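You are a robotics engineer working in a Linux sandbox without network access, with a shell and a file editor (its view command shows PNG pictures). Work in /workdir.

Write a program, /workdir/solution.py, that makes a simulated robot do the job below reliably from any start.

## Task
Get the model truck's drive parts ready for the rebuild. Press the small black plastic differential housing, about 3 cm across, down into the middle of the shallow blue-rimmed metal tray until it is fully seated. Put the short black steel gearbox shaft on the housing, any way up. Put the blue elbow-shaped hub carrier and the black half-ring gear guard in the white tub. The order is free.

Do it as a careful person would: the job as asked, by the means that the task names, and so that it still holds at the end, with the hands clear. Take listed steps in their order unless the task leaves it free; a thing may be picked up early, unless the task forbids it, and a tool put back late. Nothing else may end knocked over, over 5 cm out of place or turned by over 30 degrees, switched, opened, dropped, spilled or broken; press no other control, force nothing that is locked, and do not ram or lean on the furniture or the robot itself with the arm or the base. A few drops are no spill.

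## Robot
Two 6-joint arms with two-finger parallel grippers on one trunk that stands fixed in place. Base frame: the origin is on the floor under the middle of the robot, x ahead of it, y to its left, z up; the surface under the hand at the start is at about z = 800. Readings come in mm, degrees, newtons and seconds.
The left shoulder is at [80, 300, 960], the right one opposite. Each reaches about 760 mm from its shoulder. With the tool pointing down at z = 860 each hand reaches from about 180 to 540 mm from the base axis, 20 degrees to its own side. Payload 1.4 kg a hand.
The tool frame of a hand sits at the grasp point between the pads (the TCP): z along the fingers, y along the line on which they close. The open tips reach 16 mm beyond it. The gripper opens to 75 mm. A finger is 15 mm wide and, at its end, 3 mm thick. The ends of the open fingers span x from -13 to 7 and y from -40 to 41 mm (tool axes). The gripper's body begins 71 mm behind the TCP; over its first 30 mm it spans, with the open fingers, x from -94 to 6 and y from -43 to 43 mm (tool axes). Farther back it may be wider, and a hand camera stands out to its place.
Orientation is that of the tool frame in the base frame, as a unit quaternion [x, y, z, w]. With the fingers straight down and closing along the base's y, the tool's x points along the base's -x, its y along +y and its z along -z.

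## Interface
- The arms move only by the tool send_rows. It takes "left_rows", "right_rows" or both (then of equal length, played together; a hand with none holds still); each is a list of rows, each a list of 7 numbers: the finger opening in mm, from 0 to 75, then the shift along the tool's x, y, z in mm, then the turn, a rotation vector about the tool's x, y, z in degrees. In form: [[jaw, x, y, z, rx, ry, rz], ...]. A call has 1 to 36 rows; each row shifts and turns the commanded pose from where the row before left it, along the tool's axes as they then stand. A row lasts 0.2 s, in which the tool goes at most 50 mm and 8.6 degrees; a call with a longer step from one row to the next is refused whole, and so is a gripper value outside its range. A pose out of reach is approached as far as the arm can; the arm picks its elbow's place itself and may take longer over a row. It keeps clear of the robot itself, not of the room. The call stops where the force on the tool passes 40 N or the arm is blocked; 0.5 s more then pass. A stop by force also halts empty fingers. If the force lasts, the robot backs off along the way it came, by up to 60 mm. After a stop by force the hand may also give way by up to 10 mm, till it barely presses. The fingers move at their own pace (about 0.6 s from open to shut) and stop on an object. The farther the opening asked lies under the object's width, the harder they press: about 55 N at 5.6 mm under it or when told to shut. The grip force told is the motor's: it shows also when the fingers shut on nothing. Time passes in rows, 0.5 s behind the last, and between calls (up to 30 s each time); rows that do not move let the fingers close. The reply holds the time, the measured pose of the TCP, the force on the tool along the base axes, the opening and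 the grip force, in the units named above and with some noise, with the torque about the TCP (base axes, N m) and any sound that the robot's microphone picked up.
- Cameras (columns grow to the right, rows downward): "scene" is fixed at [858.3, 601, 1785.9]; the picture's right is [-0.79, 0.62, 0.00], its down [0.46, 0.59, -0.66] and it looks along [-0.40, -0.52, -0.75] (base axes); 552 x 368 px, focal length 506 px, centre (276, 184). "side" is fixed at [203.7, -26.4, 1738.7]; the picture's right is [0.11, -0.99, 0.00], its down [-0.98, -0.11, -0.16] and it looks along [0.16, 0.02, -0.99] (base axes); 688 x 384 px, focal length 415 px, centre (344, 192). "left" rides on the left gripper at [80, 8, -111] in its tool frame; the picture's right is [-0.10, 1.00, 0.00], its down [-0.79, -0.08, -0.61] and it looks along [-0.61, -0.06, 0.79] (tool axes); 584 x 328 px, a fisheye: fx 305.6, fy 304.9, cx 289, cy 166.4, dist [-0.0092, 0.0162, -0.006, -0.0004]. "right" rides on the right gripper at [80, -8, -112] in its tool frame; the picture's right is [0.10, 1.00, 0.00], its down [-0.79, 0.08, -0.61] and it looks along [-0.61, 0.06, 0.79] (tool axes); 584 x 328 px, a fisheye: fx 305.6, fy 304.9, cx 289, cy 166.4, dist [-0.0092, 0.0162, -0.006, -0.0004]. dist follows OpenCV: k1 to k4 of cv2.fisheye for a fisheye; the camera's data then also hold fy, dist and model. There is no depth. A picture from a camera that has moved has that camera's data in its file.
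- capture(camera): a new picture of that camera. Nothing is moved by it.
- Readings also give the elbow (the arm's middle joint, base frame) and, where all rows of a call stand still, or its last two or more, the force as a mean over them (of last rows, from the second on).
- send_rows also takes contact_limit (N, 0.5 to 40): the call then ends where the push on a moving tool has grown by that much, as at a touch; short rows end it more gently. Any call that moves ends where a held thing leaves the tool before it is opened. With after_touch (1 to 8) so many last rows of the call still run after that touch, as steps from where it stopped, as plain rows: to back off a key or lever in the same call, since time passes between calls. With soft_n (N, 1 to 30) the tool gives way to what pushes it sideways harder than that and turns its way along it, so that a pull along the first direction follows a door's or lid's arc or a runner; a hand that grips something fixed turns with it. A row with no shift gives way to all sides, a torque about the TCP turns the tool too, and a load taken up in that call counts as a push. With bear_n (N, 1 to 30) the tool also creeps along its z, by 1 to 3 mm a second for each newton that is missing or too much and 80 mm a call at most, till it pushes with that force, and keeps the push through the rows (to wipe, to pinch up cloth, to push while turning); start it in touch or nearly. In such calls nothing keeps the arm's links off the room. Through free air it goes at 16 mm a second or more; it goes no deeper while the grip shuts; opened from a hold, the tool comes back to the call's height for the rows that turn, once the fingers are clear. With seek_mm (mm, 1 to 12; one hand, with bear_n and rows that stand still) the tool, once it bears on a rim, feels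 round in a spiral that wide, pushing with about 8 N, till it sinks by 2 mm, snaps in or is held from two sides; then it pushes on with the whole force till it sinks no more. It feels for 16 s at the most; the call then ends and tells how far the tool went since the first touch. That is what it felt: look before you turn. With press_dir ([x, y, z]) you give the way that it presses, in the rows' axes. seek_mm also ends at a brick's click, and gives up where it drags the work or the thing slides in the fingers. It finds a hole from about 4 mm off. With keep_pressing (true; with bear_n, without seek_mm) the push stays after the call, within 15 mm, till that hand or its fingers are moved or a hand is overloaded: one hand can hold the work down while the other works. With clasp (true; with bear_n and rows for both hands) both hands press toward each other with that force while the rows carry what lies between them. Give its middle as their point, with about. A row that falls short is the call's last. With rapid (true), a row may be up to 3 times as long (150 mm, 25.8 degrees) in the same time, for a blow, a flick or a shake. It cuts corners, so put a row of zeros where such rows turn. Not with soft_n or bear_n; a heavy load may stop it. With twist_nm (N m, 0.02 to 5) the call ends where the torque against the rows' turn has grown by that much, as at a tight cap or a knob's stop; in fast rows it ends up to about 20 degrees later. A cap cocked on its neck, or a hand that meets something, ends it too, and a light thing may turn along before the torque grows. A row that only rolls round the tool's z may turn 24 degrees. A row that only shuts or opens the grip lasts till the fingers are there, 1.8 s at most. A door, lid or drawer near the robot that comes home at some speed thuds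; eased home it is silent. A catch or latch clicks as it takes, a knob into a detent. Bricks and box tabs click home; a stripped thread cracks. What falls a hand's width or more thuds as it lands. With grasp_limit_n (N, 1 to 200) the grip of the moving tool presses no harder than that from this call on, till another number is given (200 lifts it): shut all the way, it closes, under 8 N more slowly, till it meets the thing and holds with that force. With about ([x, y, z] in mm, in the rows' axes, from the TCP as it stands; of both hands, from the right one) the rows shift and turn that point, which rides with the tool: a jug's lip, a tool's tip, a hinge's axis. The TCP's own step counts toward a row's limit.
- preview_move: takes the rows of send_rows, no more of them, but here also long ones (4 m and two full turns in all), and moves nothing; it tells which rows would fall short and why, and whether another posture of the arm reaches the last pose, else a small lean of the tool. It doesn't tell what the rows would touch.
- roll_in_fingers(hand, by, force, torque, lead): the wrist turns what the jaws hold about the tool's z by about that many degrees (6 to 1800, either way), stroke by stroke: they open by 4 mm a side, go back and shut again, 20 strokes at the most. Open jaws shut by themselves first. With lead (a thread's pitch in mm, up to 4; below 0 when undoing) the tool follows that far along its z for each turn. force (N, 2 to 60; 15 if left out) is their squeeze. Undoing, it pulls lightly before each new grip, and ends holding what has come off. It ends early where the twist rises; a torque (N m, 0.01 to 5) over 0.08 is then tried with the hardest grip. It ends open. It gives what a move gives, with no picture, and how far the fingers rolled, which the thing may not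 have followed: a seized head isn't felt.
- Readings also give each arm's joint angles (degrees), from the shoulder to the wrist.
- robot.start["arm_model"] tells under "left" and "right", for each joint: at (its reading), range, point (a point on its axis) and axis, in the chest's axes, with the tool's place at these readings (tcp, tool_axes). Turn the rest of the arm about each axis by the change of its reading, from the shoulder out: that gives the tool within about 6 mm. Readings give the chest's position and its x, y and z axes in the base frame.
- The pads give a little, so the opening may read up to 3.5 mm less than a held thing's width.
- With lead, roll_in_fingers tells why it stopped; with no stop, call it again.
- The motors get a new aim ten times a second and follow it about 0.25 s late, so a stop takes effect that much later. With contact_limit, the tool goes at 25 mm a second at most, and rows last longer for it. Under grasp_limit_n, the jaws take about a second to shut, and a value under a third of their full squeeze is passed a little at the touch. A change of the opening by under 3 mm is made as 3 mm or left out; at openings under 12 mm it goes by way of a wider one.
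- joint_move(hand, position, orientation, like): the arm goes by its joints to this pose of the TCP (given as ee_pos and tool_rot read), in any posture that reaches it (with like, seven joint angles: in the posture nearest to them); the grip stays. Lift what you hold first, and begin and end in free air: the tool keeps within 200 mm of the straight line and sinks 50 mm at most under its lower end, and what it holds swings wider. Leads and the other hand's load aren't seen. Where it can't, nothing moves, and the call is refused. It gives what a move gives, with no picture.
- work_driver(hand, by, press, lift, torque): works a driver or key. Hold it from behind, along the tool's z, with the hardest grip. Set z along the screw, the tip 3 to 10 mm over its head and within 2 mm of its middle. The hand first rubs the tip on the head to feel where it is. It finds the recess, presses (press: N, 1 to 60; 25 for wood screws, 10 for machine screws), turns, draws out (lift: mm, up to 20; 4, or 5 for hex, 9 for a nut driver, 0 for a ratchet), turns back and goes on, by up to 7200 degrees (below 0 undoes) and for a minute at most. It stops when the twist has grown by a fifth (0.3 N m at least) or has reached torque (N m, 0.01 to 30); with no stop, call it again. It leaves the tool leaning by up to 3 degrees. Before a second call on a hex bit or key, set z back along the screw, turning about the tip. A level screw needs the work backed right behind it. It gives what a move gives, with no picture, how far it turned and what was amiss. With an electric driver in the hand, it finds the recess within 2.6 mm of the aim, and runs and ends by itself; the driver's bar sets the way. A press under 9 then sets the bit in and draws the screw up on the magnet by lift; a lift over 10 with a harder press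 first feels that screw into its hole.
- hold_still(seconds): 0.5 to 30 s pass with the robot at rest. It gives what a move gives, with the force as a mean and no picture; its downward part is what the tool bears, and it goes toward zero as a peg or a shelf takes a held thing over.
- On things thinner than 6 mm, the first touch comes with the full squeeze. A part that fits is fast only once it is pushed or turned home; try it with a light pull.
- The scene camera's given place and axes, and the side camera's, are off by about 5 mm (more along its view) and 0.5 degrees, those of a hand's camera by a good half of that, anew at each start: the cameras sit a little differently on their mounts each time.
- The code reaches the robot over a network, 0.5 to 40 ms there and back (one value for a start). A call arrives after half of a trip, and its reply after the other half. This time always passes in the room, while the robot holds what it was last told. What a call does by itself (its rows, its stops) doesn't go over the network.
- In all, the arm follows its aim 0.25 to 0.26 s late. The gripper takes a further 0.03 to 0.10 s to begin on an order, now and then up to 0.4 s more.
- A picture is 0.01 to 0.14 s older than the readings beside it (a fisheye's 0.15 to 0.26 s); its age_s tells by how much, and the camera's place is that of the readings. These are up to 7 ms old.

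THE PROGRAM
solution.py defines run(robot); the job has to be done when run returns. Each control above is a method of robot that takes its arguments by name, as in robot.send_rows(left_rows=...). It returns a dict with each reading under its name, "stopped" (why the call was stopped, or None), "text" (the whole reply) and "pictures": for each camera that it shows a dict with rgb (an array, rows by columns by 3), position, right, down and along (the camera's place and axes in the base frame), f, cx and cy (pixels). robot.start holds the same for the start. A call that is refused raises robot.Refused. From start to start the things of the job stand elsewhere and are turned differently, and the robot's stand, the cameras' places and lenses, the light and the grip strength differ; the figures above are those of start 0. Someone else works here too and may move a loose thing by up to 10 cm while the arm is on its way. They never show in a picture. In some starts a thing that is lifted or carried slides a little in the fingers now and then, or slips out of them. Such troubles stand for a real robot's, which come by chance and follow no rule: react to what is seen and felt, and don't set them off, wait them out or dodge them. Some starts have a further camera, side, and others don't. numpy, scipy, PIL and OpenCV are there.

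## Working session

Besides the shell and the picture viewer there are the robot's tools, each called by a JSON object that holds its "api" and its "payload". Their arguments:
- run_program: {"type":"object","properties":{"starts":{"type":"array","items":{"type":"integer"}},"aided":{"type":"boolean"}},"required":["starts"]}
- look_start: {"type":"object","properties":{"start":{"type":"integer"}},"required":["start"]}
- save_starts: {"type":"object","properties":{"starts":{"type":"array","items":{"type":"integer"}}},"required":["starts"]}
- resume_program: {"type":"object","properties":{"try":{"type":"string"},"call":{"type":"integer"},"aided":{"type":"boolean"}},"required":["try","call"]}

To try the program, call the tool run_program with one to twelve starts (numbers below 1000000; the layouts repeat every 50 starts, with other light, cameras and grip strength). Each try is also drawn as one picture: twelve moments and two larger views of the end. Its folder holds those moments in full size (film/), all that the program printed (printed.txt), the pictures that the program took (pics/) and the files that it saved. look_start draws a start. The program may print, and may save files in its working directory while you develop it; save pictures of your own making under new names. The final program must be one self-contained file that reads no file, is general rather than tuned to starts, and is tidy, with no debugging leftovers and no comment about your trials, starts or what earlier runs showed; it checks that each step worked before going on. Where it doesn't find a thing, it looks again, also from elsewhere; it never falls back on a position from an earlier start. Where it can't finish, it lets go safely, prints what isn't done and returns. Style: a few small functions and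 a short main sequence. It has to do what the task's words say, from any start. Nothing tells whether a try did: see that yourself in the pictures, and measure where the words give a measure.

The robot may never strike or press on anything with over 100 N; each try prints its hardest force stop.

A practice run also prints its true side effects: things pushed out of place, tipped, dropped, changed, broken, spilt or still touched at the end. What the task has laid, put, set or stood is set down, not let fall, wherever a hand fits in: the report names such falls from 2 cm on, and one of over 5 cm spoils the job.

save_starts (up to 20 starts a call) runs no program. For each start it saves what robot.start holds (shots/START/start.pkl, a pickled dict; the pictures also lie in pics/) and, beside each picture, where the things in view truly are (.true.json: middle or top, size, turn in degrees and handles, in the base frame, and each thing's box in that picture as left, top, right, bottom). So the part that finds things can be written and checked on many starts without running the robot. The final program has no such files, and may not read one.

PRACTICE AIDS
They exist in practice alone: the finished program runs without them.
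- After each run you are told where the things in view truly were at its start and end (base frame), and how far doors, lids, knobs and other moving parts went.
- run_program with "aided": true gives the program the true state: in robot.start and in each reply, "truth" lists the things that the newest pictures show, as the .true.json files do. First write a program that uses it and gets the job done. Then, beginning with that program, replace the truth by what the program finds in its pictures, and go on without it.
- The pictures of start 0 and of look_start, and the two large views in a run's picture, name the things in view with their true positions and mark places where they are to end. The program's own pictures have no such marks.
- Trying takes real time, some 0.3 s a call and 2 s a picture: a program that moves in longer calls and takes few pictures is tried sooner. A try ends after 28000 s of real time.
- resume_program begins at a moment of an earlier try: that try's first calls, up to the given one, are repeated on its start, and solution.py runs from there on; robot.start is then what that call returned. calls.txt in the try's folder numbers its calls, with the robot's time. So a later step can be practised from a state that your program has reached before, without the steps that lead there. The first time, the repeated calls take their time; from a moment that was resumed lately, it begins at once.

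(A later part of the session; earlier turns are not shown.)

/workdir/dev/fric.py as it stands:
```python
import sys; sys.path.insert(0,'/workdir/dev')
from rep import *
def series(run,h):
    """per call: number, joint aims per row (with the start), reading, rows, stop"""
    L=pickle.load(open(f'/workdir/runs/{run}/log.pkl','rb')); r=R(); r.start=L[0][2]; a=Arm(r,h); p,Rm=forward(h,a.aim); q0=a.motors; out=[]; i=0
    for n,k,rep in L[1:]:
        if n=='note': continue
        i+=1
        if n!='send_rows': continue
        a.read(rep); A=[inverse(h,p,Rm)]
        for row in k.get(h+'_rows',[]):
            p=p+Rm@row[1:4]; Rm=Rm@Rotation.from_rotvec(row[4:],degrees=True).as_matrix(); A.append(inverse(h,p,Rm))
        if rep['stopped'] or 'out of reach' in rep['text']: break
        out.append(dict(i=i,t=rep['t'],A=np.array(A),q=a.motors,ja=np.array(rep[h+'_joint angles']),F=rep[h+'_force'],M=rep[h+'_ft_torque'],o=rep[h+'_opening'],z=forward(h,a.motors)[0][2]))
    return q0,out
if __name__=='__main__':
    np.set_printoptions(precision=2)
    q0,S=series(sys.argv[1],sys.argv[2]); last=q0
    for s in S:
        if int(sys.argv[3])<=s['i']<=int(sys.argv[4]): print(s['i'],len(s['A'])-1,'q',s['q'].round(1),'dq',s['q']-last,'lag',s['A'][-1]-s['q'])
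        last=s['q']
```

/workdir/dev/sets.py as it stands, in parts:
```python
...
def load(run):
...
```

```bash
cd /workdir && cat src/d_plan.py src/e_job.py
```

```text
# ---------------------------------------------------------------- planning

def grasps(*rows):
    """Rows of the fingertips' x, y, z and heading in the thing's frame and its width there, each also turned round."""
    return np.array([(x, y, z, heading + flip, width) for x, y, z, heading, width in rows for flip in (0, 180)], float)


GRASPS = {'carrier': grasps((-3, 1, 8, 0, 31), (-7, 13, 8, 90, 24)),
          'guard': grasps(*[(*arc(19.6, 4.5, -5.7, [angle])[0], 13, angle + 90, 4) for angle in range(20, 200, 40)]),
          'housing': grasps((0, 1.5, 5, 0, 14.3)),
          'shaft': grasps((-8, 0, 5, 0, 8.8))}
BASES = {'carrier': 'tub', 'guard': 'tub', 'housing': 'tray', 'shaft': 'housing'}
SHAFT_SEAT = np.array([4, -0.5, 12.5, 180])
TILTS = np.array([0, 10, 20, 27, 34, 40, 45])
PLAY_TO_TAKE, PLAY_TO_LEAVE, HOVER = 16, 8, 70
Load = namedtuple('Load', 'name pose tilt width')


def clearance(stances, opening, points):
    """How far the hand stays from the points at each stance."""
    gaps = []
    for chunk in np.array_split(stances, len(stances) // 200 + 1):
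        p, R = pointing(chunk)
        v = np.moveaxis((points - p[:, None]) @ R, -1, 0)
        back, thick = (np.interp(v[Z], FINGER[:, 0], column) for column in FINGER.T[1:])
        beyond = [[np.maximum(0.7 * (back - v[X]), v[X] - 6), 0.9 * (np.abs(v[Y]) - opening / 2 - thick), np.abs(v[Z] + 26) - 42]]
        beyond += [[np.maximum(low[i] - v[i], v[i] - high[i]) for i in range(3)] for low, high in BOXES]
        beyond = np.array(beyond, np.float32)
        gap = np.linalg.norm(np.maximum(beyond, 0), axis=1) + np.minimum(beyond.max(1), 0)
        gaps.append(gap.min((0, 2), initial=50))
    return np.concatenate(gaps)


def distance(points, others):
    """The level distance from each point to the nearest of the others."""
    return cKDTree(others[:, :2]).query(points[..., :2])[0]


def stances_for(poses, grasp, tilts):
    tips = compose(np.reshape(poses, (-1, 4)), grasp[:4])
    return np.c_[np.repeat(tips, np.size(tilts), 0), np.tile(tilts, len(tips))]


def effort(scene, arm, name, poses, holds, tilts, play):
    """What it costs the arm to hold the thing at each pose, by each grasp, at each tilt; infinite where it can't."""
    points, costs = scene.obstacles(name), []
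    points = points[distance(points, poses) < 60 + 2 * (points[:, 2] - TABLE)]
    for grasp in holds:
        stances = stances_for(poses, grasp, tilts)
        margin = np.minimum(arm.margin(stances, grasp[4] + play), arm.margin(arm.raised(stances, HOVER)) + 3)
        gap = np.full(len(stances), -np.inf)
        gap[margin > 0] = clearance(stances[margin > 0], grasp[4] + play, points)
        cost = 6 * np.exp(-np.maximum(margin, 0) / 7) + 12 * np.exp(-np.maximum(gap, -5) / 4) + (stances[:, 4] / 35) ** 2
        costs.append(np.where(gap > -5, cost, np.inf).reshape(len(poses), -1))
    return np.stack(costs, 1)


def tub_places(scene, name):
    """Poses in the tub, best on its floor and beside what is already there, and a cost for each."""
    outline = edge_points(OUTLINES[name]) * [1, 1, 0]
    poses = grid(range(-30, 31, 6), range(-30, 31, 6), [TUB_FLOOR], range(0, 360, 20))
    feet = poses[:, None, :3] + outline @ turn(Z, poses[:, 3]).transpose(0, 2, 1)
    inside = np.hypot(feet[..., 0], feet[..., 1]).max(1) < TUB_FLOOR_RADIUS - 2
    poses, feet = poses[inside], feet[inside]
    costs = 2 * ramp(np.hypot(*feet.mean(1)[:, :2].T), 25, 0)
    for other, pose in scene.stowed.items():
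        on_top = distance(feet, edge_points(placed(OUTLINES[other], pose))).min(1) < 2
        poses[on_top, 2] += 12
        costs = 3.0 * on_top
    drops = ((2, 0), (8, 1), (15, 3), (28, 15), (40, 30))
    return np.vstack([poses + [0, 0, drop, 0] for drop, _ in drops]), np.concatenate([costs + cost for _, cost in drops])


def end_places(scene, name):
    """Poses in which the thing may end, relative to its base, and a cost for each."""
    if name == 'housing':
        return grid([0], [0], [TRAY_FLOOR], range(0, 360, 10)), 0
    return (SHAFT_SEAT[None], 0) if name == 'shaft' else tub_places(scene, name)


def free_places(scene, name):
    """Poses on bare table, well away from other things, from which the thing can be taken anew."""
    spots = grid(range(280, 480, 20), range(-160, 161, 20), [TABLE], [0])
    room = distance(spots, scene.obstacles(name))
    spots = spots[np.argsort(np.hypot(spots[:, 0] - 380, spots[:, 1]) / 8 - np.minimum(room, 70))[:4]]
    return (spots[:, None] + grid([0], [0], [0], range(0, 360, 15))).reshape(-1, 4)


def plan(scene, name, aside_only=False):
    """The arm, grasp and tilt for the thing's next move, and its base and place: where it ends, or on the table on the way."""
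    base, spots, options = BASES[name], free_places(scene, name), []
    ends, penalty = end_places(scene, name)

    def reach(arm, holds, tilts):
        aside = effort(scene, arm, name, spots, holds, tilts, PLAY_TO_TAKE)
        if aside_only:
            return aside + np.inf, aside
        home = effort(scene, arm, name, compose(scene.things[base], ends), holds, tilts, PLAY_TO_LEAVE)
        return home + np.reshape(penalty, (-1, 1, 1)), aside

    tables = {arm: reach(arm, GRASPS[name], TILTS) for arm in scene.arms}
    onward = np.min([(aside + (0 if aside_only else home.min(0))).min((1, 2)) for home, aside in tables.values()], 0)
    for arm in [arm for arm in scene.arms if arm.load] or scene.arms:
        if arm.load:
            holds, tilts, taking = np.r_[relative(np.zeros(4), arm.load.pose), arm.load.width][None], [arm.load.tilt], 0
            home, aside = reach(arm, holds, tilts)
        else:
            holds, tilts, (home, aside) = GRASPS[name], TILTS, tables[arm]
            taking = effort(scene, arm, name, scene.things[name][None], holds, tilts, PLAY_TO_TAKE)
            taking += [[4 * scene.failures[arm.hand, *grasp]] for grasp in holds]
        for target, places, costs in ((base, ends, home), (None, spots, aside + onward[:, None, None] + 3)):
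            i, j, k = np.unravel_index((costs + taking).argmin(), costs.shape)
            options.append(((costs + taking).min(), arm, holds[j], tilts[k], target, places[i]))
    cost, *choice = min(options, key=lambda option: option[0])
    TRACE('plan', name, cost, *choice)
    if np.isinf(cost):
        raise Setback(f'the {name} cannot be brought to the {base}')
    return choice


def vantage(arm, spot):
    """The stance from which the arm's camera looks down on a spot most steeply."""
    x, y = spot[:2] - shoulder(arm.hand)[:2]
    above = np.r_[spot[:2], TABLE + 105, np.degrees(np.arctan2(y, x))]
    stances = np.array([[*compose(above, [-back, 0, 0, 0]), tilt]
                        for tilt, back in ((0, 13), (10, 32), (18, 50), (25, 70), (30, 90), (30, 130), (30, 200))])
    return stances[np.argmax(np.minimum(arm.margin(stances), 4))]


# ---------------------------------------------------------------- finding things

# Stances of the left hand; the right hand's are their mirror images.
PARKED = np.array([290, 390, 940, 20, 0])
SURVEY = np.array([(330, 230, 967, -30, 0), (230, 100, 957, -50, -5), (300, -10, 937, -15, 5), (420, -40, 937, 10, 20),
                   (500, 40, 937, -40, 20), (480, 160, 947, -90, 10), (380, 130, 917, -130, 5), (350, 50, 910, -75, 25),
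                   (430, 80, 910, -25, 35), (400, 100, 910, 40, 10), (450, 150, 927, 0, 10), (300, 150, 910, 10, 20)])


def mirrored(arm, stance):
    return stance * [1, SIDE[arm.hand], 1, SIDE[arm.hand], 1]


class Scene:
    """The arms, and what is known about the table."""

    def __init__(self, robot):
        self.arms = [Arm(robot, hand) for hand in SIDE]
        self.things, self.stowed, self.clutter = {}, {}, np.zeros((0, 3))
        self.pressed, self.failures, self.refusal = False, Counter(), robot.Refused

    def obstacles(self, name=None):
        pieces = [placed(SOLIDS[other], pose) for other, pose in self.things.items() if other != name]
        if 'tub' in self.things:
            pieces += [placed(SOLIDS[other], compose(self.things['tub'], pose)) for other, pose in self.stowed.items()]
        return np.vstack([self.clutter, *map(edge_points, pieces)])

    def missing(self):
        held = [arm.load.name for arm in self.arms if arm.load]
        return [name for name in OUTLINES if name not in [*self.things, *self.stowed, *held]]

    def in_tray(self, name):
        return 'tray' in self.things and (np.abs(relative(self.things[name], self.things['tray'])[:2]) < [34, 24]).all()


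def glide(scene, arm, stance):
    """Takes the hand to a stance by the lowest way that clears everything."""
    arm.recover()
    start, points = arm.stance(), scene.obstacles()
    for height in range(int(TABLE + 45), 950, 15):
        corners = [arm.raised(end, max(height - end[2], 0)) for end in (start, stance)]
        route = arm.route(corners)
        route = route[route[:, 2] > height - 3]
        under = points[distance(points, route) < 55] if len(route) else points[:0]
        if clearance(route, 40, points).min(initial=50) > 18 and under[:, 2].max(initial=0) < route[:, 2].min(initial=height) - 28:
            break
    arm.go([*corners, stance], still=2)


def park(scene, arm):
    if np.linalg.norm((arm.stance() - mirrored(arm, PARKED))[:3]) > 30:
        glide(scene, arm, mirrored(arm, PARKED))


def travel(scene, arm, stance):
    park(scene, scene.arms[arm is scene.arms[0]])
    glide(scene, arm, stance)


def look_from(scene, arm, stance):
    travel(scene, arm, stance)
    if not arm.load and arm.jaw < 75:
        arm.grip(75)
    return arm.look()


def find_missing(scene, views):
    for name in scene.missing():
        pose = search(views, name, scene.things)
        if pose is not None:
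            scene.things[name] = pose
            pose[2] += TRAY_FLOOR * (name != 'tray' and scene.in_tray(name))


def map_clutter(scene, views, points):
    """Notes what else covers the table, and the points that rise above it there."""
    shown = [(view, view.evidence('clutter', scene.things)) for view in views]
    cells = grid(range(150, 830, 8), range(-420, 420, 8), [TABLE])
    cells = cells[mosaic(shown, cells[None])[0][0] > 0.7] + 6 * UP
    points = points[(points[:, 2] > TABLE + 12) & (points[:, 2] < TABLE + 200) & (points[:, 0] > 450)]
    points = points[(distance(points, cells) < 6) & (cKDTree(points).query(points, 3)[0][:, 2] < 12)]
    known = scene.obstacles()
    scene.clutter = np.vstack([part[distance(part, known) > 10] for part in (cells, points)])


def survey(scene):
    """Looks over the table with both hands, calibrates the arms, and finds the things."""
    views = [look_from(scene, arm, mirrored(arm, stance)) for arm in scene.arms for stance in SURVEY]
    pairs = feature_pairs(views)
    for _ in range(2):
        points, scene.things = calibrate(scene.arms, views, pairs, scene.things), {}
        find_missing(scene, views)
    map_clutter(scene, views, points)
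    TRACE('survey', scene)


def look_again(scene, names):
    """Looks around the busy hand, then from more and more places, till it has found the things. Gives those that stay missing."""
    views, arms = [], sorted(scene.arms, key=lambda arm: arm.stance()[2])
    rounds = [(arm, [vantage(arm, arms[0].stance())]) for arm in arms]
    rounds += [(arm, mirrored(arm, SURVEY[first::2])) for first in (1, 0) for arm in arms[::1 - 2 * first]]
    for arm, stances in rounds:
        if set(names) & set(scene.missing()):
            views += [look_from(scene, arm, stance) for stance in stances]
            if len(views) > 1:
                find_missing(scene, views)
    return [name for name in names if name in scene.missing()]


def locate(scene, name, views):
    """Corrects a thing's pose by new pictures. What lies in the tray goes with the tray."""
    old, moved = scene.things[name], [other for other in scene.things if other == name or name == 'tray' and scene.in_tray(other)]
    new, badness = refit(views, name, old, scene.things)
    if badness is None:
        return
    poses = {other: compose(new, relative(scene.things.pop(other), old)) for other in moved}
    if badness > 0.6 or np.linalg.norm((new - old)[:2]) > 10:
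        raise Setback(f'the {name} is not where it was')
    scene.things.update(poses)


def inspect(scene, arm, name):
    """Looks down on a thing with this hand and then the other, and corrects its pose."""
    arms = sorted(scene.arms, key=lambda other: other is not arm)
    views = [look_from(scene, other, vantage(other, scene.things[name])) for other in arms]
    locate(scene, name, views)
    return views


# ---------------------------------------------------------------- the job

GRIP_FORCE, PRESS_FORCE = 14, 28
STAGES = (HOVER, 30, 18, 10)


def approach(scene, arm, guide, target, heights, tolerance):
    """Comes down on a stance in stages; at each, a look at the guiding thing corrects the target."""
    views = []
    travel(scene, arm, arm.raised(target(), heights[0] + 15))
    for height in heights:
        arm.go(arm.raised(target(), height), step=max(height / 8, 1), still=1)
        if guide:
            views.append(arm.look())
            locate(scene, guide, views[-2:])
    if heights[-1] > 10:
        arm.go(arm.raised(target(), 10), step=8)
    arm.land(target(), tolerance)


def let_go(arm, width):
    bottom, arm.load = arm.stance(), None
    arm.grip(width + PLAY_TO_LEAVE)
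    arm.go(arm.raised(bottom, 20), step=2.5)


def pick(scene, arm, name, grasp, tilt):
    arm.jaw, delicate = grasp[4] + PLAY_TO_TAKE, BASES[name] != 'tub'
    scene.failures[arm.hand, *grasp] += 1
    approach(scene, arm, 'tray' if scene.in_tray(name) else name, lambda: stances_for(scene.things[name], grasp, tilt)[0],
             *((STAGES, 2.5) if delicate else (STAGES[:2], 4)))
    arm.grip(0, grasp_limit_n=GRIP_FORCE)
    ahead, _, above, _ = relative(arm.stance()[:4], compose(scene.things.pop(name), grasp[:4]))
    TRACE('gripped', arm, name, grasp, ahead, above)
    if arm.opening < SHUT or abs(arm.opening - grasp[4]) > 4:
        let_go(arm, grasp[4] + 8)
        raise Setback(f'missed the {name}')
    arm.load = Load(name, relative(np.zeros(4), grasp[:4]) - [ahead, 0, above, 0], tilt, grasp[4])
    arm.go(arm.raised(arm.stance(), 30), step=8, still=1)
    TRACE('lifted', arm, arm.look())
    scene.failures[arm.hand, *grasp] -= 1


def place(scene, arm, base, pose):
    """Sets the load down at a pose that is given relative to a base, or to the room if there is none."""
    load = arm.load

    def end():
        return compose(scene.things[base], pose) if base else pose

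    def target():
        return stances_for(end(), relative(np.zeros(4), load.pose), load.tilt)[0] - [0, 0, base != 'housing', 0, 0]

    if base == 'tub':
        locate(scene, base, [look_from(scene, arm, vantage(arm, scene.things[base]))])
        approach(scene, arm, base, target, [95 - pose[2]], 4)
    else:
        approach(scene, arm, 'tray' if base == 'housing' else base, target, STAGES if base else STAGES[1:2], 1.3 if base else 5)
    TRACE('placed', arm, load.name)
    if base == 'tray':
        arm.go(arm.stance() - [0, 0, 3, 0, 0], step=1)
        arm.press(PRESS_FORCE)
    scene.pressed = base == 'tray' or scene.pressed and load.name != 'housing'
    scene.things[load.name] = compose(arm.stance()[:4], load.pose) * [1, 1, 0, 1] + [0, 0, end()[2], 0]
    let_go(arm, load.width)
    if base == 'tub':
        scene.stowed[load.name] = relative(scene.things.pop(load.name), scene.things[base]) * [1, 1, 0, 1] + [0, 0, TUB_FLOOR, 0]
        arm.go(arm.raised(target(), 95 - pose[2]), step=15)
    TRACE('released', arm, load.name)


def check_tub(scene, arm, name):
    """The thing's colour has to show in the tub; if the wall hides it, it must not be anywhere else."""
    views, seen = inspect(scene, arm, 'tub'), 0
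    for view in views:
        mouth = 1 - cv2.dilate(1 - view.paint(placed(OUTLINES['tub'], scene.things['tub'])), np.ones((9, 9)))
        seen += (mouth * view.free * view.maps[COLOURS[name][0]]).sum()
    TRACE('in tub', name, seen)
    if seen < 40:
        pose = scene.stowed.pop(name)
        if look_again(scene, [name]):
            scene.stowed[name] = pose


def check_housing(scene, arm):
    locate(scene, 'housing', inspect(scene, arm, 'tray'))


def check_shaft(scene, arm):
    views = inspect(scene, arm, 'tray')
    TRACE('shaft', views)


def is_done(scene, name, tolerance=5):
    if BASES[name] == 'tub':
        return name in scene.stowed
    if name not in scene.things or BASES[name] not in scene.things:
        return False
    x, y, z, _ = relative(scene.things[name], scene.things[BASES[name]])
    return scene.pressed and np.hypot(x, y) < tolerance if name == 'housing' else z > 5


def advance(scene, name):
    """Brings the thing one move nearer to its place, and checks how it has come to lie."""
    for arm in scene.arms:
        arm.recover()
    lost = look_again(scene, (name, BASES[name]))
    if lost:
        raise Setback('cannot see the ' + ' or the '.join(lost))
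    arm, grasp, tilt, base, pose = plan(scene, name)
    if not arm.load:
        pick(scene, arm, name, grasp, tilt)
    place(scene, arm, base, pose)
    if base == 'tub':
        check_tub(scene, arm, name)
    elif base == 'tray':
        check_housing(scene, arm)
    elif base == 'housing':
        check_shaft(scene, arm)


def put_aside(scene):
    for arm in scene.arms:
        if arm.load:
            place(scene, arm, None, plan(scene, arm.load.name, aside_only=True)[-1])


def withdraw(scene):
    for arm in scene.arms:
        park(scene, arm)


def attempt(scene, step, *details):
    try:
        step(scene, *details)
        return True
    except (Setback, scene.refusal) as setback:
        print(setback)


def insist(scene, step):
    return any(attempt(scene, step) for _ in range(3))


def run(robot):
    scene = Scene(robot)
    if insist(scene, survey):
        for name in ('guard', 'carrier', 'housing', 'shaft'):
            for tolerance in (3, 3, 3, 4, 4, 5, 5):
                if not is_done(scene, name, tolerance) and (name != 'shaft' or is_done(scene, 'housing')):
                    attempt(scene, advance, name)
            insist(scene, put_aside)
    insist(scene, withdraw)
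    for name in BASES:
        print(f'The {name} is', 'in its place.' if is_done(scene, name) else 'NOT in its place.')
```

```bash
cd /workdir && cat src/c_see.py; cat dev/wrap.py dev/build.py; cat dev/exp_keep.py; ls dev runs | head -150
```

```text
# ---------------------------------------------------------------- pictures

def blur(image, sigma):
    return cv2.GaussianBlur(image, (0, 0), sigma)


def wood_warmth(picture):
    """The ratio of red to blue that a camera gives the table, which fills most of its first picture."""
    red, _, blue = blur(picture['rgb'].astype(np.float32) + 1, 1.5).reshape(-1, 3).T
    warmth = (red / blue)[red > np.percentile(red, 40)]
    counts, edges = np.histogram(np.log(warmth), 24, (0.15, 1.1))
    return np.median(warmth[np.abs(np.log(warmth) - edges[counts.argmax()] - 0.02) < 0.1])


class View:
    """A hand camera's picture, with the camera's place and maps of what is not bare wood."""

    def __init__(self, arm, picture):
        self.picture, self.hand, self.q = picture, arm.hand, arm.q
        (self.at, self.axes), (p, R) = arm.camera(self.q), arm.pose()
        self.free = 1 - self.paint([piece @ R.T + p for piece in hand_pieces(arm.opening)], 3)
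        self.held = {arm.load.name: compose(arm.stance()[:4], arm.load.pose)} if arm.load else {}
        self.maps = self.colour_maps(arm.warmth)

    def lens_curve(self, angle):
        return np.polyval([*self.picture['dist'][::-1], 1], np.minimum(angle ** 2, 1.5))

    def pixels(self, points):
        c, v = self.picture, (points - self.at) @ self.axes
        r = np.hypot(v[..., 0], v[..., 1]) + 1e-9
        angle = np.arctan2(r, v[..., 2])
        uv = v[..., :2] * (angle * self.lens_curve(angle) / r)[..., None]
        return (uv * [c['f'], c['fy']] + [c['cx'], c['cy']]).astype(np.float32)

    def rays(self, pixels):
        """Directions in the camera's own axes."""
        c = self.picture
        uv = (pixels - [c['cx'], c['cy']]) / [c['f'], c['fy']]
        r = np.hypot(*uv.T) + 1e-9
        angle = r / self.lens_curve(r / self.lens_curve(r))
        return np.c_[uv * (np.sin(angle) / r)[:, None], np.cos(angle)]

    def paint(self, pieces, border=0):
        mask = np.zeros(self.picture['rgb'].shape[:2], np.float32)
        for piece in pieces:
            if ((piece - self.at) @ self.axes[:, 2]).max() > 0:
                outline = self.pixels((piece[:, None] + piece).reshape(-1, 3) / 2)
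                cv2.fillConvexPoly(mask, cv2.convexHull(outline.round().astype(np.int32)), 1)
        return cv2.dilate(mask, np.ones((2 * border + 1,) * 2))

    def colour_maps(self, usual):
        rgb = self.picture['rgb'].astype(np.float32) + 1
        red, blue, soft = rgb[..., 0], rgb[..., 2], blur(rgb, 1.5)
        warmth, grey = soft[..., 0] / soft[..., 2], usual / 1.45
        wood = np.median(soft[(np.abs(warmth / usual - 1) < 0.1) & (soft[..., 0] > 60)], axis=0)
        bare = (np.abs(warmth * wood[2] / wood[0] - 1) < 0.18) & (soft[..., 0] > 0.45 * wood[0])
        bare = cv2.erode(bare.astype(np.float32), np.ones((5, 5)))[..., None]
        ground = (blur(rgb * bare, 6) + 0.01 * wood) / (blur(bare, 6)[..., None] + 0.01)
        tint = 3 * red - 2 * blue * ground[..., 0] / ground[..., 2]
        unlike_wood = ramp(tint / blur(red, 0.8), 0.7, 0.15)
        blueness = ramp((blue * grey - 1.3 * red) / wood[0], 0.05, 0.25)
        return {'cover': np.maximum(ramp(red / ground[..., 0], 0.78, 0.3), unlike_wood), 'blue': blueness, 'light': rgb.max(2),
                'white': unlike_wood * (1 - blueness) * ramp(blue / wood[2], 0.6, 1.0),
                'black': unlike_wood * (1 - blueness) * ramp(red / ground[..., 0], 0.65, 0.45)}

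    def evidence(self, name, things):
        """Where the picture could show this thing, how far the other things let each pixel count, and where it has the thing's colour."""
        others = {other: pose for other, pose in {**things, **self.held}.items() if other != name}
        seen = self.maps['white' if name == 'tub' else 'cover'].copy()
        free = self.free * (1 - self.paint([piece for other in others for piece in placed(SCREENS[other], others[other])], 2))
        if name == 'tub':
            free *= 1 - self.maps['black']
        if 'tray' in others:
            inside = self.paint(placed(TRAY_MOUTH, others['tray'])) > 0
            if (inside * free).sum() > 50:
                light = self.maps['light'] / np.median(self.maps['light'][inside * free > 0])
                unlike_floor = np.maximum(ramp(light, 0.7, 0.45), ramp(light, 1.3, 1.6)) * (1 - self.maps['blue']) * inside
                seen[inside] = cv2.morphologyEx(unlike_floor, cv2.MORPH_CLOSE, np.ones((5, 5)))[inside]
            free *= np.maximum(inside, 1 - self.paint(placed(OUTLINES['tray'], others['tray']), 2))
        return np.dstack([seen, free, self.maps[COLOURS.get(name, ['cover'])[0]]])

    def sample(self, image, points):
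        return cv2.remap(image, self.pixels(points), None, cv2.INTER_LINEAR)


class Patch:
    """An undistorted cut-out of a view's evidence around a point."""

    def __init__(self, view, evidence, centre, radius):
        distance = np.linalg.norm(centre - view.at)
        along = (centre - view.at) / distance
        right = np.cross(view.axes[:, 1], along)
        right /= np.linalg.norm(right)
        self.at, self.axes = view.at, np.c_[right, np.cross(along, right), along]
        self.f = min(view.picture['f'], 45 * distance / radius)
        self.half = int(radius * self.f / distance)
        v, u = np.mgrid[-self.half:self.half + 1, -self.half:self.half + 1] / self.f
        self.points = view.at + np.dstack([u, v, np.ones_like(u)]) @ self.axes.T
        self.seen, self.free, self.colour = np.moveaxis(view.sample(evidence, self.points), -1, 0)

    def draw(self, pieces):
        size = 2 * self.half + 1
        image = np.zeros((4 * size, 4 * size), np.uint8)
        for piece in pieces:
            v = (piece - self.at) @ self.axes
            uv = (v[:, :2] / np.maximum(v[:, 2:], 10) * self.f + self.half) * 4 + 1.5
            cv2.fillConvexPoly(image, cv2.convexHull((uv * 16).astype(np.int32)), 255, shift=4)
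        return blur(cv2.resize(image, (size, size), interpolation=cv2.INTER_AREA).astype(np.float32) / 255, 0.9)

    def compare(self, name, pose):
        """How badly the thing's outline and colour match at this pose, and how much of the outline is in sight."""
        drawn = self.draw(placed(OUTLINES[name], pose))
        near = cv2.dilate(drawn, np.ones((self.half // 4 | 1,) * 2))
        error = (drawn - self.seen) ** 2 * self.free
        areas = [((part * self.free).sum() + 1, part) for part in (drawn, near - drawn)]
        outline = sum((error * part).sum() / area for area, part in areas)
        colour = (drawn * self.free * self.colour).sum() / areas[0][0]
        in_sight = min(area / (part.sum() + 3) for area, part in areas)
        return outline + 0.3 * (ramp(colour, COLOURS[name][1], 0) + ramp(in_sight, 0.45, 0.25)), in_sight


def patches(shown, name, pose, count, least=0.45):
    """Cut-outs from the nearest views that have the thing in sight; shown pairs views with their evidence."""
    centre, chosen = np.vstack(placed(OUTLINES[name], pose)).mean(0), []
    for view, evidence in sorted(shown, key=lambda pair: np.linalg.norm(pair[0].at - centre)):
        patch = Patch(view, evidence, centre, RADIUS[name] * 1.2 + 8)
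        if patch.compare(name, pose)[1] > least:
            chosen.append(patch)
        if len(chosen) == count:
            break
    return chosen


def mismatch(cutouts, name, pose):
    return np.mean([patch.compare(name, pose)[0] for patch in cutouts]) + 0.1 / len(cutouts) if cutouts else 1.0


def fit(cutouts, name, start, spread=(10, 10, 30)):
    """The pose near the start, and at its height, at which the thing's outline matches the cut-outs best."""
    def misfit(change):
        pieces = placed(OUTLINES[name], start + np.insert(change, 2, 0))
        return np.concatenate([((p.draw(pieces) - p.seen) * p.free).ravel() for p in cutouts] + [change / spread])
    change = np.zeros(3)
    for _ in range(12):
        J = np.array([(misfit(change + d) - misfit(change - d)) / (2 * d.sum()) for d in np.diag([0.4, 0.4, 1.5])])
        step = np.linalg.solve(J @ J.T, -J @ misfit(change))
        change += 1.3 * step
        if np.abs(step).max() < 0.1:
            break
    return start + np.insert(change, 2, 0)


def best_turn(cutouts, name, spot):
    """The thing's best mismatch and pose on a spot, whichever way it is turned."""
    middle, score = np.r_[BLOB_MIDDLE.get(name, (0, 0)), 0, 0], lambda pose: mismatch(cutouts, name, pose)
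    for tries in (1, 3):
        turned = compose(spot + grid([0], [0], [0], range(0, 360, 360 if name == 'tub' else 20)), -middle)
        pose = min((fit(cutouts, name, guess) for guess in sorted(turned, key=score)[:tries]), key=score)
        spot = compose(pose, middle)
    return score(pose), pose


def mosaic(shown, points):
    """The evidence of all views at these points, nearer views counting more."""
    total, weights = np.zeros((3, *points.shape[:-1]), np.float32), 1e-3
    for view, evidence in shown:
        values = np.moveaxis(view.sample(evidence, points), -1, 0)
        weight = values[1] * (300 / np.linalg.norm(points - view.at, axis=-1)) ** 4
        total, weights = total + weight * values, weights + weight
    return total / weights


def search(views, name, things):
    """Looks for a thing all over the work area. Gives its pose, or None."""
    shown = [(view, view.evidence(name, things)) for view in views]
    height = np.vstack(OUTLINES[name])[:, 2].mean()
    points = grid(np.arange(140, 790, 3), np.arange(-360, 360, 3), [TABLE + height]).reshape(-1, 240, 3)
    (seen, _, colour), size = mosaic(shown, points), RADIUS[name] / 9
    blobs = (blur(seen, size) - 1.3 * blur(seen, 2.5 * size)) * np.sqrt(blur(colour, 2.5 * size))
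    peaks = (blobs == cv2.dilate(blobs, np.ones((9, 9)))) & (blobs > 0.003) & (np.abs(points[..., 1]) < 340)
    score, pose = MATCH[name], None
    for spot in [np.array([x, y, TABLE, 0]) for x, y, _ in points[peaks][np.argsort(-blobs[peaks])[:8]]]:
        if score > 0.15:
            score, pose = min((score, pose), best_turn(patches(shown, name, spot, 4), name, spot), key=lambda pair: pair[0])
    TRACE('search', name, score, pose)
    return pose if pose is None else fit(patches(shown, name, pose, 6), name, pose)


def refit(views, name, start, things):
    """The pose near the start that the views give a thing, and how badly the last of them matches; None if it is out of sight."""
    cutouts = [patches([(view, view.evidence(name, things))], name, start, 1, 0.25) for view in views]
    pose = fit(sum(cutouts, []), name, start, (5, 5, 15))
    TRACE('refit', name, start, pose, mismatch(cutouts[-1], name, pose), len(views))
    return pose, mismatch(cutouts[-1], name, pose) if cutouts[-1] else None


BLOB_MIDDLE = {'shaft': (-7, 0), 'guard': (-4, 6), 'carrier': (-4, 0)}
COLOURS = {'tub': ('white', 0.5), 'tray': ('blue', 0.1), 'carrier': ('blue', 0.3), 'guard': ('black', 0.22),
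           'housing': ('black', 0.15), 'shaft': ('black', 0.06)}
MATCH = {'tub': 0.3, 'tray': 0.25, 'carrier': 0.3, 'guard': 0.35, 'housing': 0.3, 'shaft': 0.3}


# ---------------------------------------------------------------- calibration

# Likely errors of an arm: its joints' zeros, its place, its camera's turn and place; and those of a single reading.
PRIOR = np.repeat([0.3, 4, 2, 0.3, 2.5], 3)
JITTER = np.array([0.07, 0.03, 0.03, 0.05, 0.1, 0.05])
OPEN_TIPS = np.array([[4.6, 39.4, 13.3], [4.6, -39.4, 13.3]])


def feature_pairs(views):
    """Features seen in two views: the numbers of both views, and the rays from both."""
    sift, features, pairs = cv2.SIFT_create(contrastThreshold=0.02), [], []
    for view in views:
        grey = (255 * (cv2.cvtColor(view.picture['rgb'], cv2.COLOR_RGB2GRAY) / 255) ** 0.7).astype(np.uint8)
        keys, marks = sift.detectAndCompute(grey, cv2.erode(view.free.astype(np.uint8), np.ones((15, 15))))
        features.append((view.rays(np.array([key.pt for key in keys]) - 0.25), np.sqrt(marks / marks.sum(1, keepdims=True))))
    for a, (rays_a, marks_a) in enumerate(features):
        for b, (rays_b, marks_b) in enumerate(features[:a]):
            likeness = marks_a @ marks_b.T
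            best, (second, first) = likeness.argmax(1), np.partition(likeness, -2, 1)[:, -2:].T
            good = (1 - first < 0.56 * (1 - second)) & (likeness.argmax(0)[best] == np.arange(len(best)))
            pairs.append(np.c_[np.tile([a, b], (good.sum(), 1)), rays_a[good], rays_b[best[good]]])
    return np.vstack(pairs)


def fingertip_rays(arm, views):
    """The directions in which an arm's camera sees its open fingertips: they stay covered in all its pictures."""
    covered = np.percentile([view.maps['cover'] for view in views], 20, axis=0) > 0.5
    pixels = np.argwhere(cv2.morphologyEx(covered.astype(np.uint8), cv2.MORPH_OPEN, np.ones((3, 3))))[:, ::-1]
    view = views[0]
    tips = [np.average(pixels, 0, (np.hypot(*(pixels - near).T) < 25) * np.exp((near[1] - pixels[:, 1]) / 3))
            for near in view.pixels(view.at + (OPEN_TIPS - arm.lens) @ arm.lens_axes @ view.axes.T)]
    return view.rays(np.array(tips))


def crossing(pairs, at, axes):
    """The angle by which the two rays of each pair miss each other, and the point where they come closest."""
    a, b = pairs[:, :2].astype(int).T
    u, v, base = apply(axes[a], pairs[:, 2:5]), apply(axes[b], pairs[:, 5:]), at[b] - at[a]
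    m, n, normal = np.cross(base, u), np.cross(base, v), np.cross(u, v)
    miss = np.degrees((m * v).sum(1) / np.sqrt((m * m + n * n).sum(1)))
    return miss, at[a] + u * ((n * normal).sum(1) / ((normal * normal).sum(1) + 1e-9))[:, None]


def sightings(views, things):
    """The things as single views show them: the numbers of the view and of the thing, and the ray to its foot."""
    rows = []
    for k, (name, pose) in enumerate(things.items()):
        for i, view in enumerate(views):
            cutouts = patches([(view, view.evidence(name, things))], name, pose, 1, 0.75)
            ray = (fit(cutouts, name, pose, (10, 10, 0.01))[:3] - view.at) @ view.axes
            if np.linalg.norm(ray) < 450 and mismatch(cutouts, name, [*view.at + view.axes @ ray, pose[3]]) < 0.35:
                rows.append([i, k, *ray / np.linalg.norm(ray)])
    return np.reshape(rows, (-1, 5))


def scatter(sights, at, axes):
    """How far each ray to a thing's foot passes from the point on the table where all rays to that foot meet."""
    i, k = sights[:, :2].astype(int).T
    ways = apply(axes[i], sights[:, 2:])
    lengths = (TABLE - at[i, 2]) / ways[:, 2]
    weights = (k[:, None] == k) * (ways[:, 2] / lengths) ** 2
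    feet = weights @ (at[i] + ways * lengths[:, None]) / weights.sum(1, keepdims=True)
    return np.cross(ways, feet - at[i]).ravel()


def calibrate(arms, views, pairs, things):
    """Finds the arms' errors that make the views agree with each other; roughly at first, finely once things are known."""
    readings, sights, shared = np.array([view.q for view in views]), sightings(views, things), len(arms) * len(PRIOR)
    owned = [np.array([view.hand == arm.hand for view in views]) for arm in arms]
    tips = np.vstack([fingertip_rays(arm, [view for view in views if view.hand == arm.hand]) for arm in arms])

    def cameras(unknowns):
        q = readings + np.resize(unknowns[shared:], readings.shape) * JITTER
        at, axes = np.zeros((len(views), 3)), np.zeros((len(views), 3, 3))
        for arm, own, errors in zip(arms, owned, unknowns[:shared].reshape(len(arms), -1)):
            arm.correct(errors * PRIOR)
            at[own], axes[own] = arm.camera(q[own])
        return at, axes

    def cost(unknowns, scale):
        at, axes = cameras(unknowns)
        ways = np.vstack([(OPEN_TIPS - arm.lens) @ arm.lens_axes for arm in arms])
        at_tips = np.cross(tips, ways / np.linalg.norm(ways, axis=1, keepdims=True)).ravel()
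        miss = np.r_[crossing(pairs, at, axes)[0] / scale, scatter(sights, at, axes) / (4 * scale), np.tile(at_tips / 0.002, 8)]
        return np.r_[np.sign(miss) * np.sqrt(2 * np.log1p(miss ** 2 / 2)), unknowns]

    unknowns = np.concatenate([arm.errors / PRIOR for arm in arms])
    for scale in (0.25,) if things else (2, 0.7, 0.25):
        unknowns = least_squares(cost, unknowns, args=(scale,), method='lm', ftol=1e-4).x
    pairs = pairs[np.abs(crossing(pairs, *cameras(unknowns))[0]) < 0.5]
    unknowns = least_squares(cost, np.r_[unknowns, np.zeros(readings.size)], args=(0.08,), method='lm', ftol=1e-3).x
    at, axes = cameras(unknowns)
    for i, view in enumerate(views):
        view.at, view.axes = at[i], axes[i]
    miss, points = crossing(pairs, at, axes)
    TRACE('calibrate', unknowns[:shared].reshape(2, -1) * PRIOR, len(sights))
    return points[np.abs(miss) < 0.15]
"""dev wrapper: logs, truth comparison"""
import sys; sys.path.insert(0,'/workdir/dev')
import build, core, pickle, time, traceback, numpy as np
from kin import Logged
np.set_printoptions(suppress=True,linewidth=220,precision=1)
TN={'tub':('screw tub',0),'tray':('blue parts tray top',0),'carrier':('blue hub carrier',0),'guard':('gear guard',0),'housing':('differential housing',-45),'shaft':('gearbox shaft',-62)}
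def truth(r):
    T={t['name']+(' top' if 'top' in t else ''):t for t in r.get('truth',[])}; out={}
    for k,(n,dy) in TN.items():
        if n in T: t=T[n]; P=t.get('centre',t.get('top')); out[k]=np.array([P[0],P[1],t['foot_top_z'][0] if 'centre' in t else P[2]-2,t['yaw']+dy,t.get('tilt',0)],float)
    if 'shaft' in out: out['shaft'][:4]=core.compose(out['shaft'][:4],[0,.75,0,0])
    return out
class Robot(Logged):
    def __init__(s,r): super().__init__(r); s.T=truth(r.start); s.n=0; s.pics=0; s.last=r.start
    def __getattr__(s,n):
        f=Logged.__getattr__(s,n)
        def g(**k):
            r=f(**k); s.n+=1
            s.T.update(truth(r))
            if n=='capture': s.pics+=1
            else:
                s.last=r
                ex=[l for l in r['text'].split('\n') if not l.startswith(('t:','left','right','chest'))and l.strip()]
                if ex and (r['stopped'] or any(w in ' '.join(ex) for w in ('ound','lick','hud'))): print('  !',s.n,r['stopped'],' '.join(ex)[:200])
            return r
        return g
def err(robot,name,p):
    if name not in robot.T or p is None: return ''
    t=robot.T[name]; e=p-t[:4]; e[3]=core.wrap(e[3]) if name!='tub' else 0
    return f'err {e} tilt {t[4]:.0f}'
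def tracer(robot):
    def T(k,*a):
        tag=f'c{robot.n} p{robot.pics-1}'
        if k=='survey':
            sc=robot.scene=a[0]; print(tag,'survey',*[f'{n} {(p-robot.T[n][:4])[:2] if robot.T else p}' for n,p in sc.things.items()]); robot.note(kind='survey',things=dict(sc.things),clutter=sc.clutter)
        elif k=='calibrate': robot.note(kind='cal',errors=a[0])
        elif k=='search': print(tag,'search',a[0],'%.2f'%a[1],a[2],err(robot,a[0],a[2])) if robot.pics>24 or a[1]>.2 else None
        elif k=='plan': print(tag,'PLAN',a[0],round(a[1],1),a[2].hand,*a[3:])
        elif k=='refit':
            print(tag,' refit',a[0],'s %.2f'%a[3],err(robot,a[0],a[2])); robot.note(kind='refit',name=a[0],start=a[1],pose=a[2],truth=dict(robot.T),things=dict(robot.scene.things))
        elif k=='land': print(tag,' land',np.array(a))
        elif k=='gripped': print(tag,' gripped',a[0].opening,np.array(a[3:]),inhand(robot,a[0],a[1],core.relative(np.zeros(4),a[2])-[a[3],0,a[4],0]))
        elif k=='pressed': print(tag,' pressed %.0f'%a[1],robot.last[a[0].hand+'_force'])
        elif k=='lifted': robot.note(kind='lifted',load=tuple(a[0].load)); print(tag,' lifted',a[0].opening,inhand(robot,a[0],a[0].load.name,a[0].load.pose))
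        elif k=='placed': robot.note(kind='placed',load=tuple(a[0].load),stance=a[0].stance()); print(tag,' placed',a[0].opening,inhand(robot,a[0],a[1],a[0].load.pose))
        elif k=='released' and robot.T:
            b=core.BASES[a[1]]; robot.note(kind='released',name=a[1],truth=dict(robot.T))
            print(tag,' released',a[1],'rel',core.relative(robot.T[a[1]][:4],robot.T[b][:4]),'tilt',robot.T[a[1]][4])
        elif k=='shaft': robot.note(kind='shaft',things=dict(robot.scene.things))
        else: print(tag,' ',k,*a)
    return T
def inhand(robot,arm,name,pose):
    if name not in robot.T: return ''
    e=core.relative(robot.T[name][:4],arm.stance()[:4])-pose; e[3]=core.wrap(e[3]); return f'{e} tilt {robot.T[name][4]:.0f}'
def run(robot,main=None):
    sys.stdout=open('trace.txt','w',buffering=1); robot=Robot(robot); core.TRACE=tracer(robot); t0=time.time()
    try: (main or core.run)(robot)
    except Exception: traceback.print_exc(file=sys.stdout)
    finally: robot.save(); print('calls',robot.n,'pics',robot.pics,'t',robot.last['t'],'real %.0f'%(time.time()-t0))
import glob
open('/workdir/dev/core.py','w').write(''.join(open(f).read() for f in sorted(glob.glob('/workdir/src/*.py'))))
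import sys; sys.path.insert(0,'/workdir/dev')
import wrap as W, pickle
from core import *
def main(robot):
    sc=Scene(robot); a=sc.arms[0]; park(sc,sc.arms[1]); rng=np.random.default_rng(0); out=[]
    a.go([[380,100,900,-30,0]],still=2)
    while len(out)<400:
        s=np.array([rng.uniform(130,330),rng.uniform(-200,330),rng.choice([805,840,880,920]),rng.uniform(-180,180),rng.choice([0,0,10,20,30,40])],float)
        q=inverse('left',*pointing(s))
        if np.minimum(q-LOW,HIGH-q).min()<2: continue
        p,R=forward('left',np.array([a.aim,*np.linspace(a.aim,q,9)[1:]])); back=R[:-1].transpose(0,2,1)
        rows=np.c_[np.full(len(back),30.),apply(back,np.diff(p,axis=0)),Rotation.from_matrix(back@R[1:]).as_rotvec(degrees=True)].tolist()
        r=robot.r.preview_move(left_rows=rows); out.append((s,r['text']))
        if len(out)<6: print(s,r['text'],list(r))
    pickle.dump(out,open('/workdir/v/keep.pkl','wb'))
def run(robot): W.run(robot,main)
dev:
__pycache__
aims.py
ba.py
back.py
build.py
cal1.py
cal2.py
calfit.py
calls.py
cam.py
carve.py
core.py
crops.py
data.py
ex.py
exact.py
exp_keep.py
exp_noise.py
exp_press.py
exp_ring.py
exp_shaft.py
fric.py
fric2.py
fric3.py
fric4.py
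fric5.py
fric6.py
handfit.py
handfit2.py
joints.py
kin.py
learn.py
learn2.py
lib_dev.py
marks.py
mont.py
motion.py
ortho1.py
ortho2.py
refits.py
rep.py
resid.py
ring.py
sag.py
see.py
seq.py
sets.py
sfm1.py
sfm2.py
sfm3.py
sfm4.py
shafts.py
survey_exp.py
t_cal.py
t_cloud.py
t_dbg.py
t_false.py
t_find.py
t_find2.py
t_noise.py
t_plan.py
t_tips.py
t_tub.py
tubv.py
vox.py
wrap.py

runs:
003_start0
004_start3
005_start9
006_start9
007_start9
008_start9
009_start9
010_start9
011_start9
012_start9
013_start9
014_start9
015_start9
016_start9
017_start9
018_start0
018_start1
018_start2
018_start3
018_start4
018_start5
018_start6
018_start7
019_start3
020_start2
021_start2
022_start0
022_start1
022_start3
022_start4
023_start0
024_start0
025_start0
026_start0
026_start1
026_start3
026_start4
027_start0
027_start1
028_start16
028_start5
029_start16
030_start10
030_start2
030_start3
030_start4
030_start6
030_start7
030_start8
030_start9
031_start9
```

```bash
cd /workdir && cat dev/exp_ring.py; cat runs/031_start9/trace.txt | head -60; cat dev/fric4.py; cat dev/seq.py; python -c "
import pickle
d=pickle.load(open('v/keep.pkl','rb'))
import collections
for s,t in d[:3]: print(s,t)
print(collections.Counter(''.join(c for c in t if not c.isdigit())[:150] for s,t in d).most_common(6))"
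```

```text
import sys; sys.path.insert(0,'/workdir/dev')
import wrap as W, pickle, time
from core import *
def main(robot):
    sc=Scene(robot); a=sc.arms[0]; park(sc,sc.arms[1]); np.set_printoptions(precision=2)
    def sample(tag,n=14):
        Q=[a.motors-a.aim]; T=[]
        for i in range(n):
            time.sleep(.13); r=robot.r.capture(camera='left'); c=r['pictures']['left']; R=np.transpose([c[k] for k in('right','down','along')])@a.mount[1].T
            Q.append(inverse('left',c['position']-R@a.mount[0],R)-a.aim); T.append(r.get('t',c.get('t')))
        print(tag,'aim',a.aim.round(1),T[:3]); print(np.array(Q)[:,1:4].T)
    for x in (600,650):
        s=np.array([x,40,880,-28,34.]); a.go([s+[-40,20,30,0,-8]],still=2); a.go([s],still=2); sample('fast')
        a.go([s-[0,0,20,0,0]],step=3.75,still=1); sample('down20')
        a.go([s-[0,0,30,0,0]],step=1.25,still=1); sample('down10')
        a.go([s-[0,0,20,0,0]],step=2.5); sample('up10')
def run(robot): W.run(robot,main)
fast aim [-25.8  32.2  29.4  58.3  -1.8   1.8] [None, None, None]
[[-0.23 -0.35 -0.35 -0.36 -0.36 -0.36 -0.36 -0.36 -0.36 -0.36 -0.35 -0.35 -0.35 -0.35 -0.35]
 [-1.67 -1.79 -1.79 -1.79 -1.79 -1.79 -1.79 -1.79 -1.79 -1.79 -1.79 -1.79 -1.79 -1.79 -1.79]
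 [ 0.8   0.88  0.88  0.88  0.88  0.88  0.88  0.88  0.88  0.88  0.88  0.88  0.88  0.88  0.88]]
down20 aim [-25.8  33.4  35.4  53.3  -1.2   1.8] [None, None, None]
[[-0.93 -1.03 -1.03 -1.03 -1.03 -1.03 -1.02 -1.02 -1.04 -1.04 -1.04 -1.04 -1.04 -1.04 -1.  ]
 [-0.02 -0.14 -0.14 -0.14 -0.14 -0.14 -0.13 -0.13 -0.16 -0.16 -0.16 -0.16 -0.16 -0.16 -0.12]
 [ 0.27  0.32  0.32  0.32  0.32  0.32  0.31  0.31  0.33  0.33  0.33  0.33  0.33  0.33  0.32]]
down10 aim [-25.8  33.5  35.6  51.7  -1.2   1.8] [None, None, None]
[[-0.33 -0.49 -0.49 -0.48 -0.48 -0.48 -0.48 -0.48 -0.48 -0.48 -0.48 -0.48 -0.49 -0.49 -0.49]
 [ 0.7   0.5   0.5   0.51  0.51  0.51  0.51  0.51  0.51  0.51  0.51  0.51  0.5   0.49  0.48]
 [-0.22 -0.16 -0.16 -0.16 -0.16 -0.17 -0.17 -0.17 -0.17 -0.17 -0.17 -0.17 -0.16 -0.16 -0.14]]
up10 aim [-25.2  33.   32.8  54.3  -1.4   1.8] [None, None, None]
[[ 0.49  0.45  0.45  0.45  0.45  0.45  0.45  0.45  0.46  0.46  0.43  0.43  0.42  0.42  0.42]
 [ 0.05  0.05  0.05  0.05  0.05  0.05  0.05  0.03  0.04  0.04 -0.02 -0.02 -0.02 -0.02 -0.02]
 [-0.21 -0.24 -0.25 -0.25 -0.25 -0.25 -0.25 -0.22 -0.24 -0.24 -0.21 -0.21 -0.2  -0.2  -0.2 ]]
fast aim [-22.8  22.4  11.   66.3  -3.1   3.6] [None, None, None]
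[[ 1.38  0.28 -0.64 -0.59  0.17  0.55  0.62  0.62  0.61  0.6   0.6   0.59  0.58  0.58  0.57]
 [ 4.09  5.37  5.42  5.61  4.44  4.24  4.43  4.43  4.4   4.39  4.39  4.37  4.36  4.36  4.34]
 [-0.08 -0.05  0.34  0.53  0.02 -0.4  -0.46 -0.46 -0.45 -0.44 -0.44 -0.42 -0.42 -0.41 -0.41]]
down20 aim [-23.7  19.5   9.4  64.1  -2.7   4.2] [None, None, None]
[[ 3.16  3.05  3.06  3.06  3.06  3.07  3.07  3.05  3.06  3.06  3.06  2.44  2.47  2.48  1.78]
 [ 7.18  7.    7.03  7.04  7.03  7.06  7.06  7.    7.02  7.02  7.03  5.98  6.04  6.03  6.34]
 [-0.77 -0.69 -0.7  -0.71 -0.71 -0.72 -0.72 -0.7  -0.71 -0.71 -0.72 -0.5  -0.56 -0.55 -0.61]]
down10 aim [-23.1  17.4   9.4  63.8  -2.8   3.6] [None, None, None]
[[ 3.08  2.91  2.91  2.91  2.92  2.92  2.93  2.93  2.93  2.86  2.87  2.87  2.88  2.88  2.88]
 [ 7.39  7.12  7.12  7.12  7.13  7.13  7.16  7.16  7.16  7.02  7.04  7.04  7.05  7.05  7.06]
 [-1.37 -1.25 -1.26 -1.26 -1.26 -1.27 -1.29 -1.29 -1.29 -1.22 -1.23 -1.23 -1.23 -1.24 -1.24]]
up10 aim [-22.9  18.8   9.4  65.4  -2.9   4. ] [None, None, None]
[[ 3.1   2.86  2.75  2.77  2.77  2.77  2.72  2.73  2.74  2.74  2.74  2.74  2.74  2.74  2.76]
 [ 7.14  6.67  6.16  6.18  6.18  6.18  6.1   6.1   6.14  6.14  6.14  6.13  6.13  6.13  6.16]
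 [-1.03 -0.56 -0.49 -0.5  -0.51 -0.51 -0.46 -0.47 -0.49 -0.49 -0.49 -0.48 -0.48 -0.48 -0.5 ]]
calls 11 pics 0 t 41.1 real 134
from fric import *
np.set_printoptions(precision=2)
D=pickle.load(open('/workdir/v/fric.pkl','rb'))
def tip(h,q): p,R=forward(h,q); return p+R@TIP
F=np.array([.19,.7,.45,.33,.28,.28])
def ev(gain,f=F,s=0,vel=0):
    E=[]
    for (run,h),(q0,S) in D.items():
        q=q0; b=np.zeros(6); last=q0
        for k in S:
            A=k['A']
            for a0,a in zip(A,A[1:]):
                if s==0: q=np.clip(q,a-b-f,a-b+f)
                else:
                    l=(a0-b-q); d=a-a0; sg=np.sign(d); l2=sg*f+(l-sg*f)*np.exp(-np.abs(d)/(s*f)); l=np.where(np.abs(d)>1e-4,l2,l); q=a-b-l
            e=q-k['q']; free=k['z']>822
            if free and len(A)<20 and np.abs(k['q']-last).max()<12: E.append(np.r_[k['q'][2],tip(h,q)-tip(h,k['q'])])
            if free: b=b+gain*e
            q=last=k['q']
    E=np.array(E); o=''
    for lo,hi in((18,35),(35,55),(55,200)):
        m=(E[:,0]>lo)&(E[:,0]<=hi); o+=f' | n{m.sum()} xy {np.percentile(np.hypot(*E[m,1:3].T),[50,90,98]).round(1)} z {np.percentile(np.abs(E[m,3]),[50,90,98]).round(1)}'
    return o
for g in (0,.3,.6,1): print(g,ev(g))
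for m in (.8,1.15): print('f',m,ev(.5,F*m))
for s in (1,1.5,2,3): print('s',s,ev(.5,F,s))
import sys; sys.path.insert(0,'/workdir/dev')
from rep import *
run,h,a0,a1=sys.argv[1],sys.argv[2],int(sys.argv[3]),int(sys.argv[4]); names=sys.argv[5:]
L=pickle.load(open(f'/workdir/runs/{run}/log.pkl','rb')); r=R(); r.start=L[0][2]; a=Arm(r,h)
a.correct([k['errors'] for n,k,_ in L if n=='note' and k['kind']=='cal'][-1][int(h=='right')]); i=0
for n,k,rep in L[1:]:
    if n=='note': continue
    i+=1
    if n=='send_rows':
        a.read(rep)
        if a0<=i<=a1: print(i,'t%.0f'%rep['t'],[(x[0],len(k[x])) for x in k if 'rows' in x],a.stance(),'F',rep[h+'_force'],'o',rep[h+'_opening'],rep[h+'_gripper_force'],*[truth(rep).get(x) for x in names])
[ 257.39233746  -57.01304171  840.         -174.05005121    0.        ] every row is in reach
[292.65404784 283.76045596 880.          82.61876195  20.        ] every row is in reach
[302.63578447  86.97444673 805.         -27.83260037   0.        ] every row is in reach
[('every row is in reach', 305), ("left hand would fall short: row  (row : the arm would meet the robot's body; short by . mm and . degrees; no clear posture reaches the last pose from ", 46), ("left hand would fall short: row ,  (row : the arm would meet the robot's body; short by . mm and . degrees; no clear posture reaches the last pose fro", 45), ("left hand would fall short: row , ,  (row : the arm would meet the robot's body; short by . mm and . degrees; no clear posture reaches the last pose f", 4)]
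```

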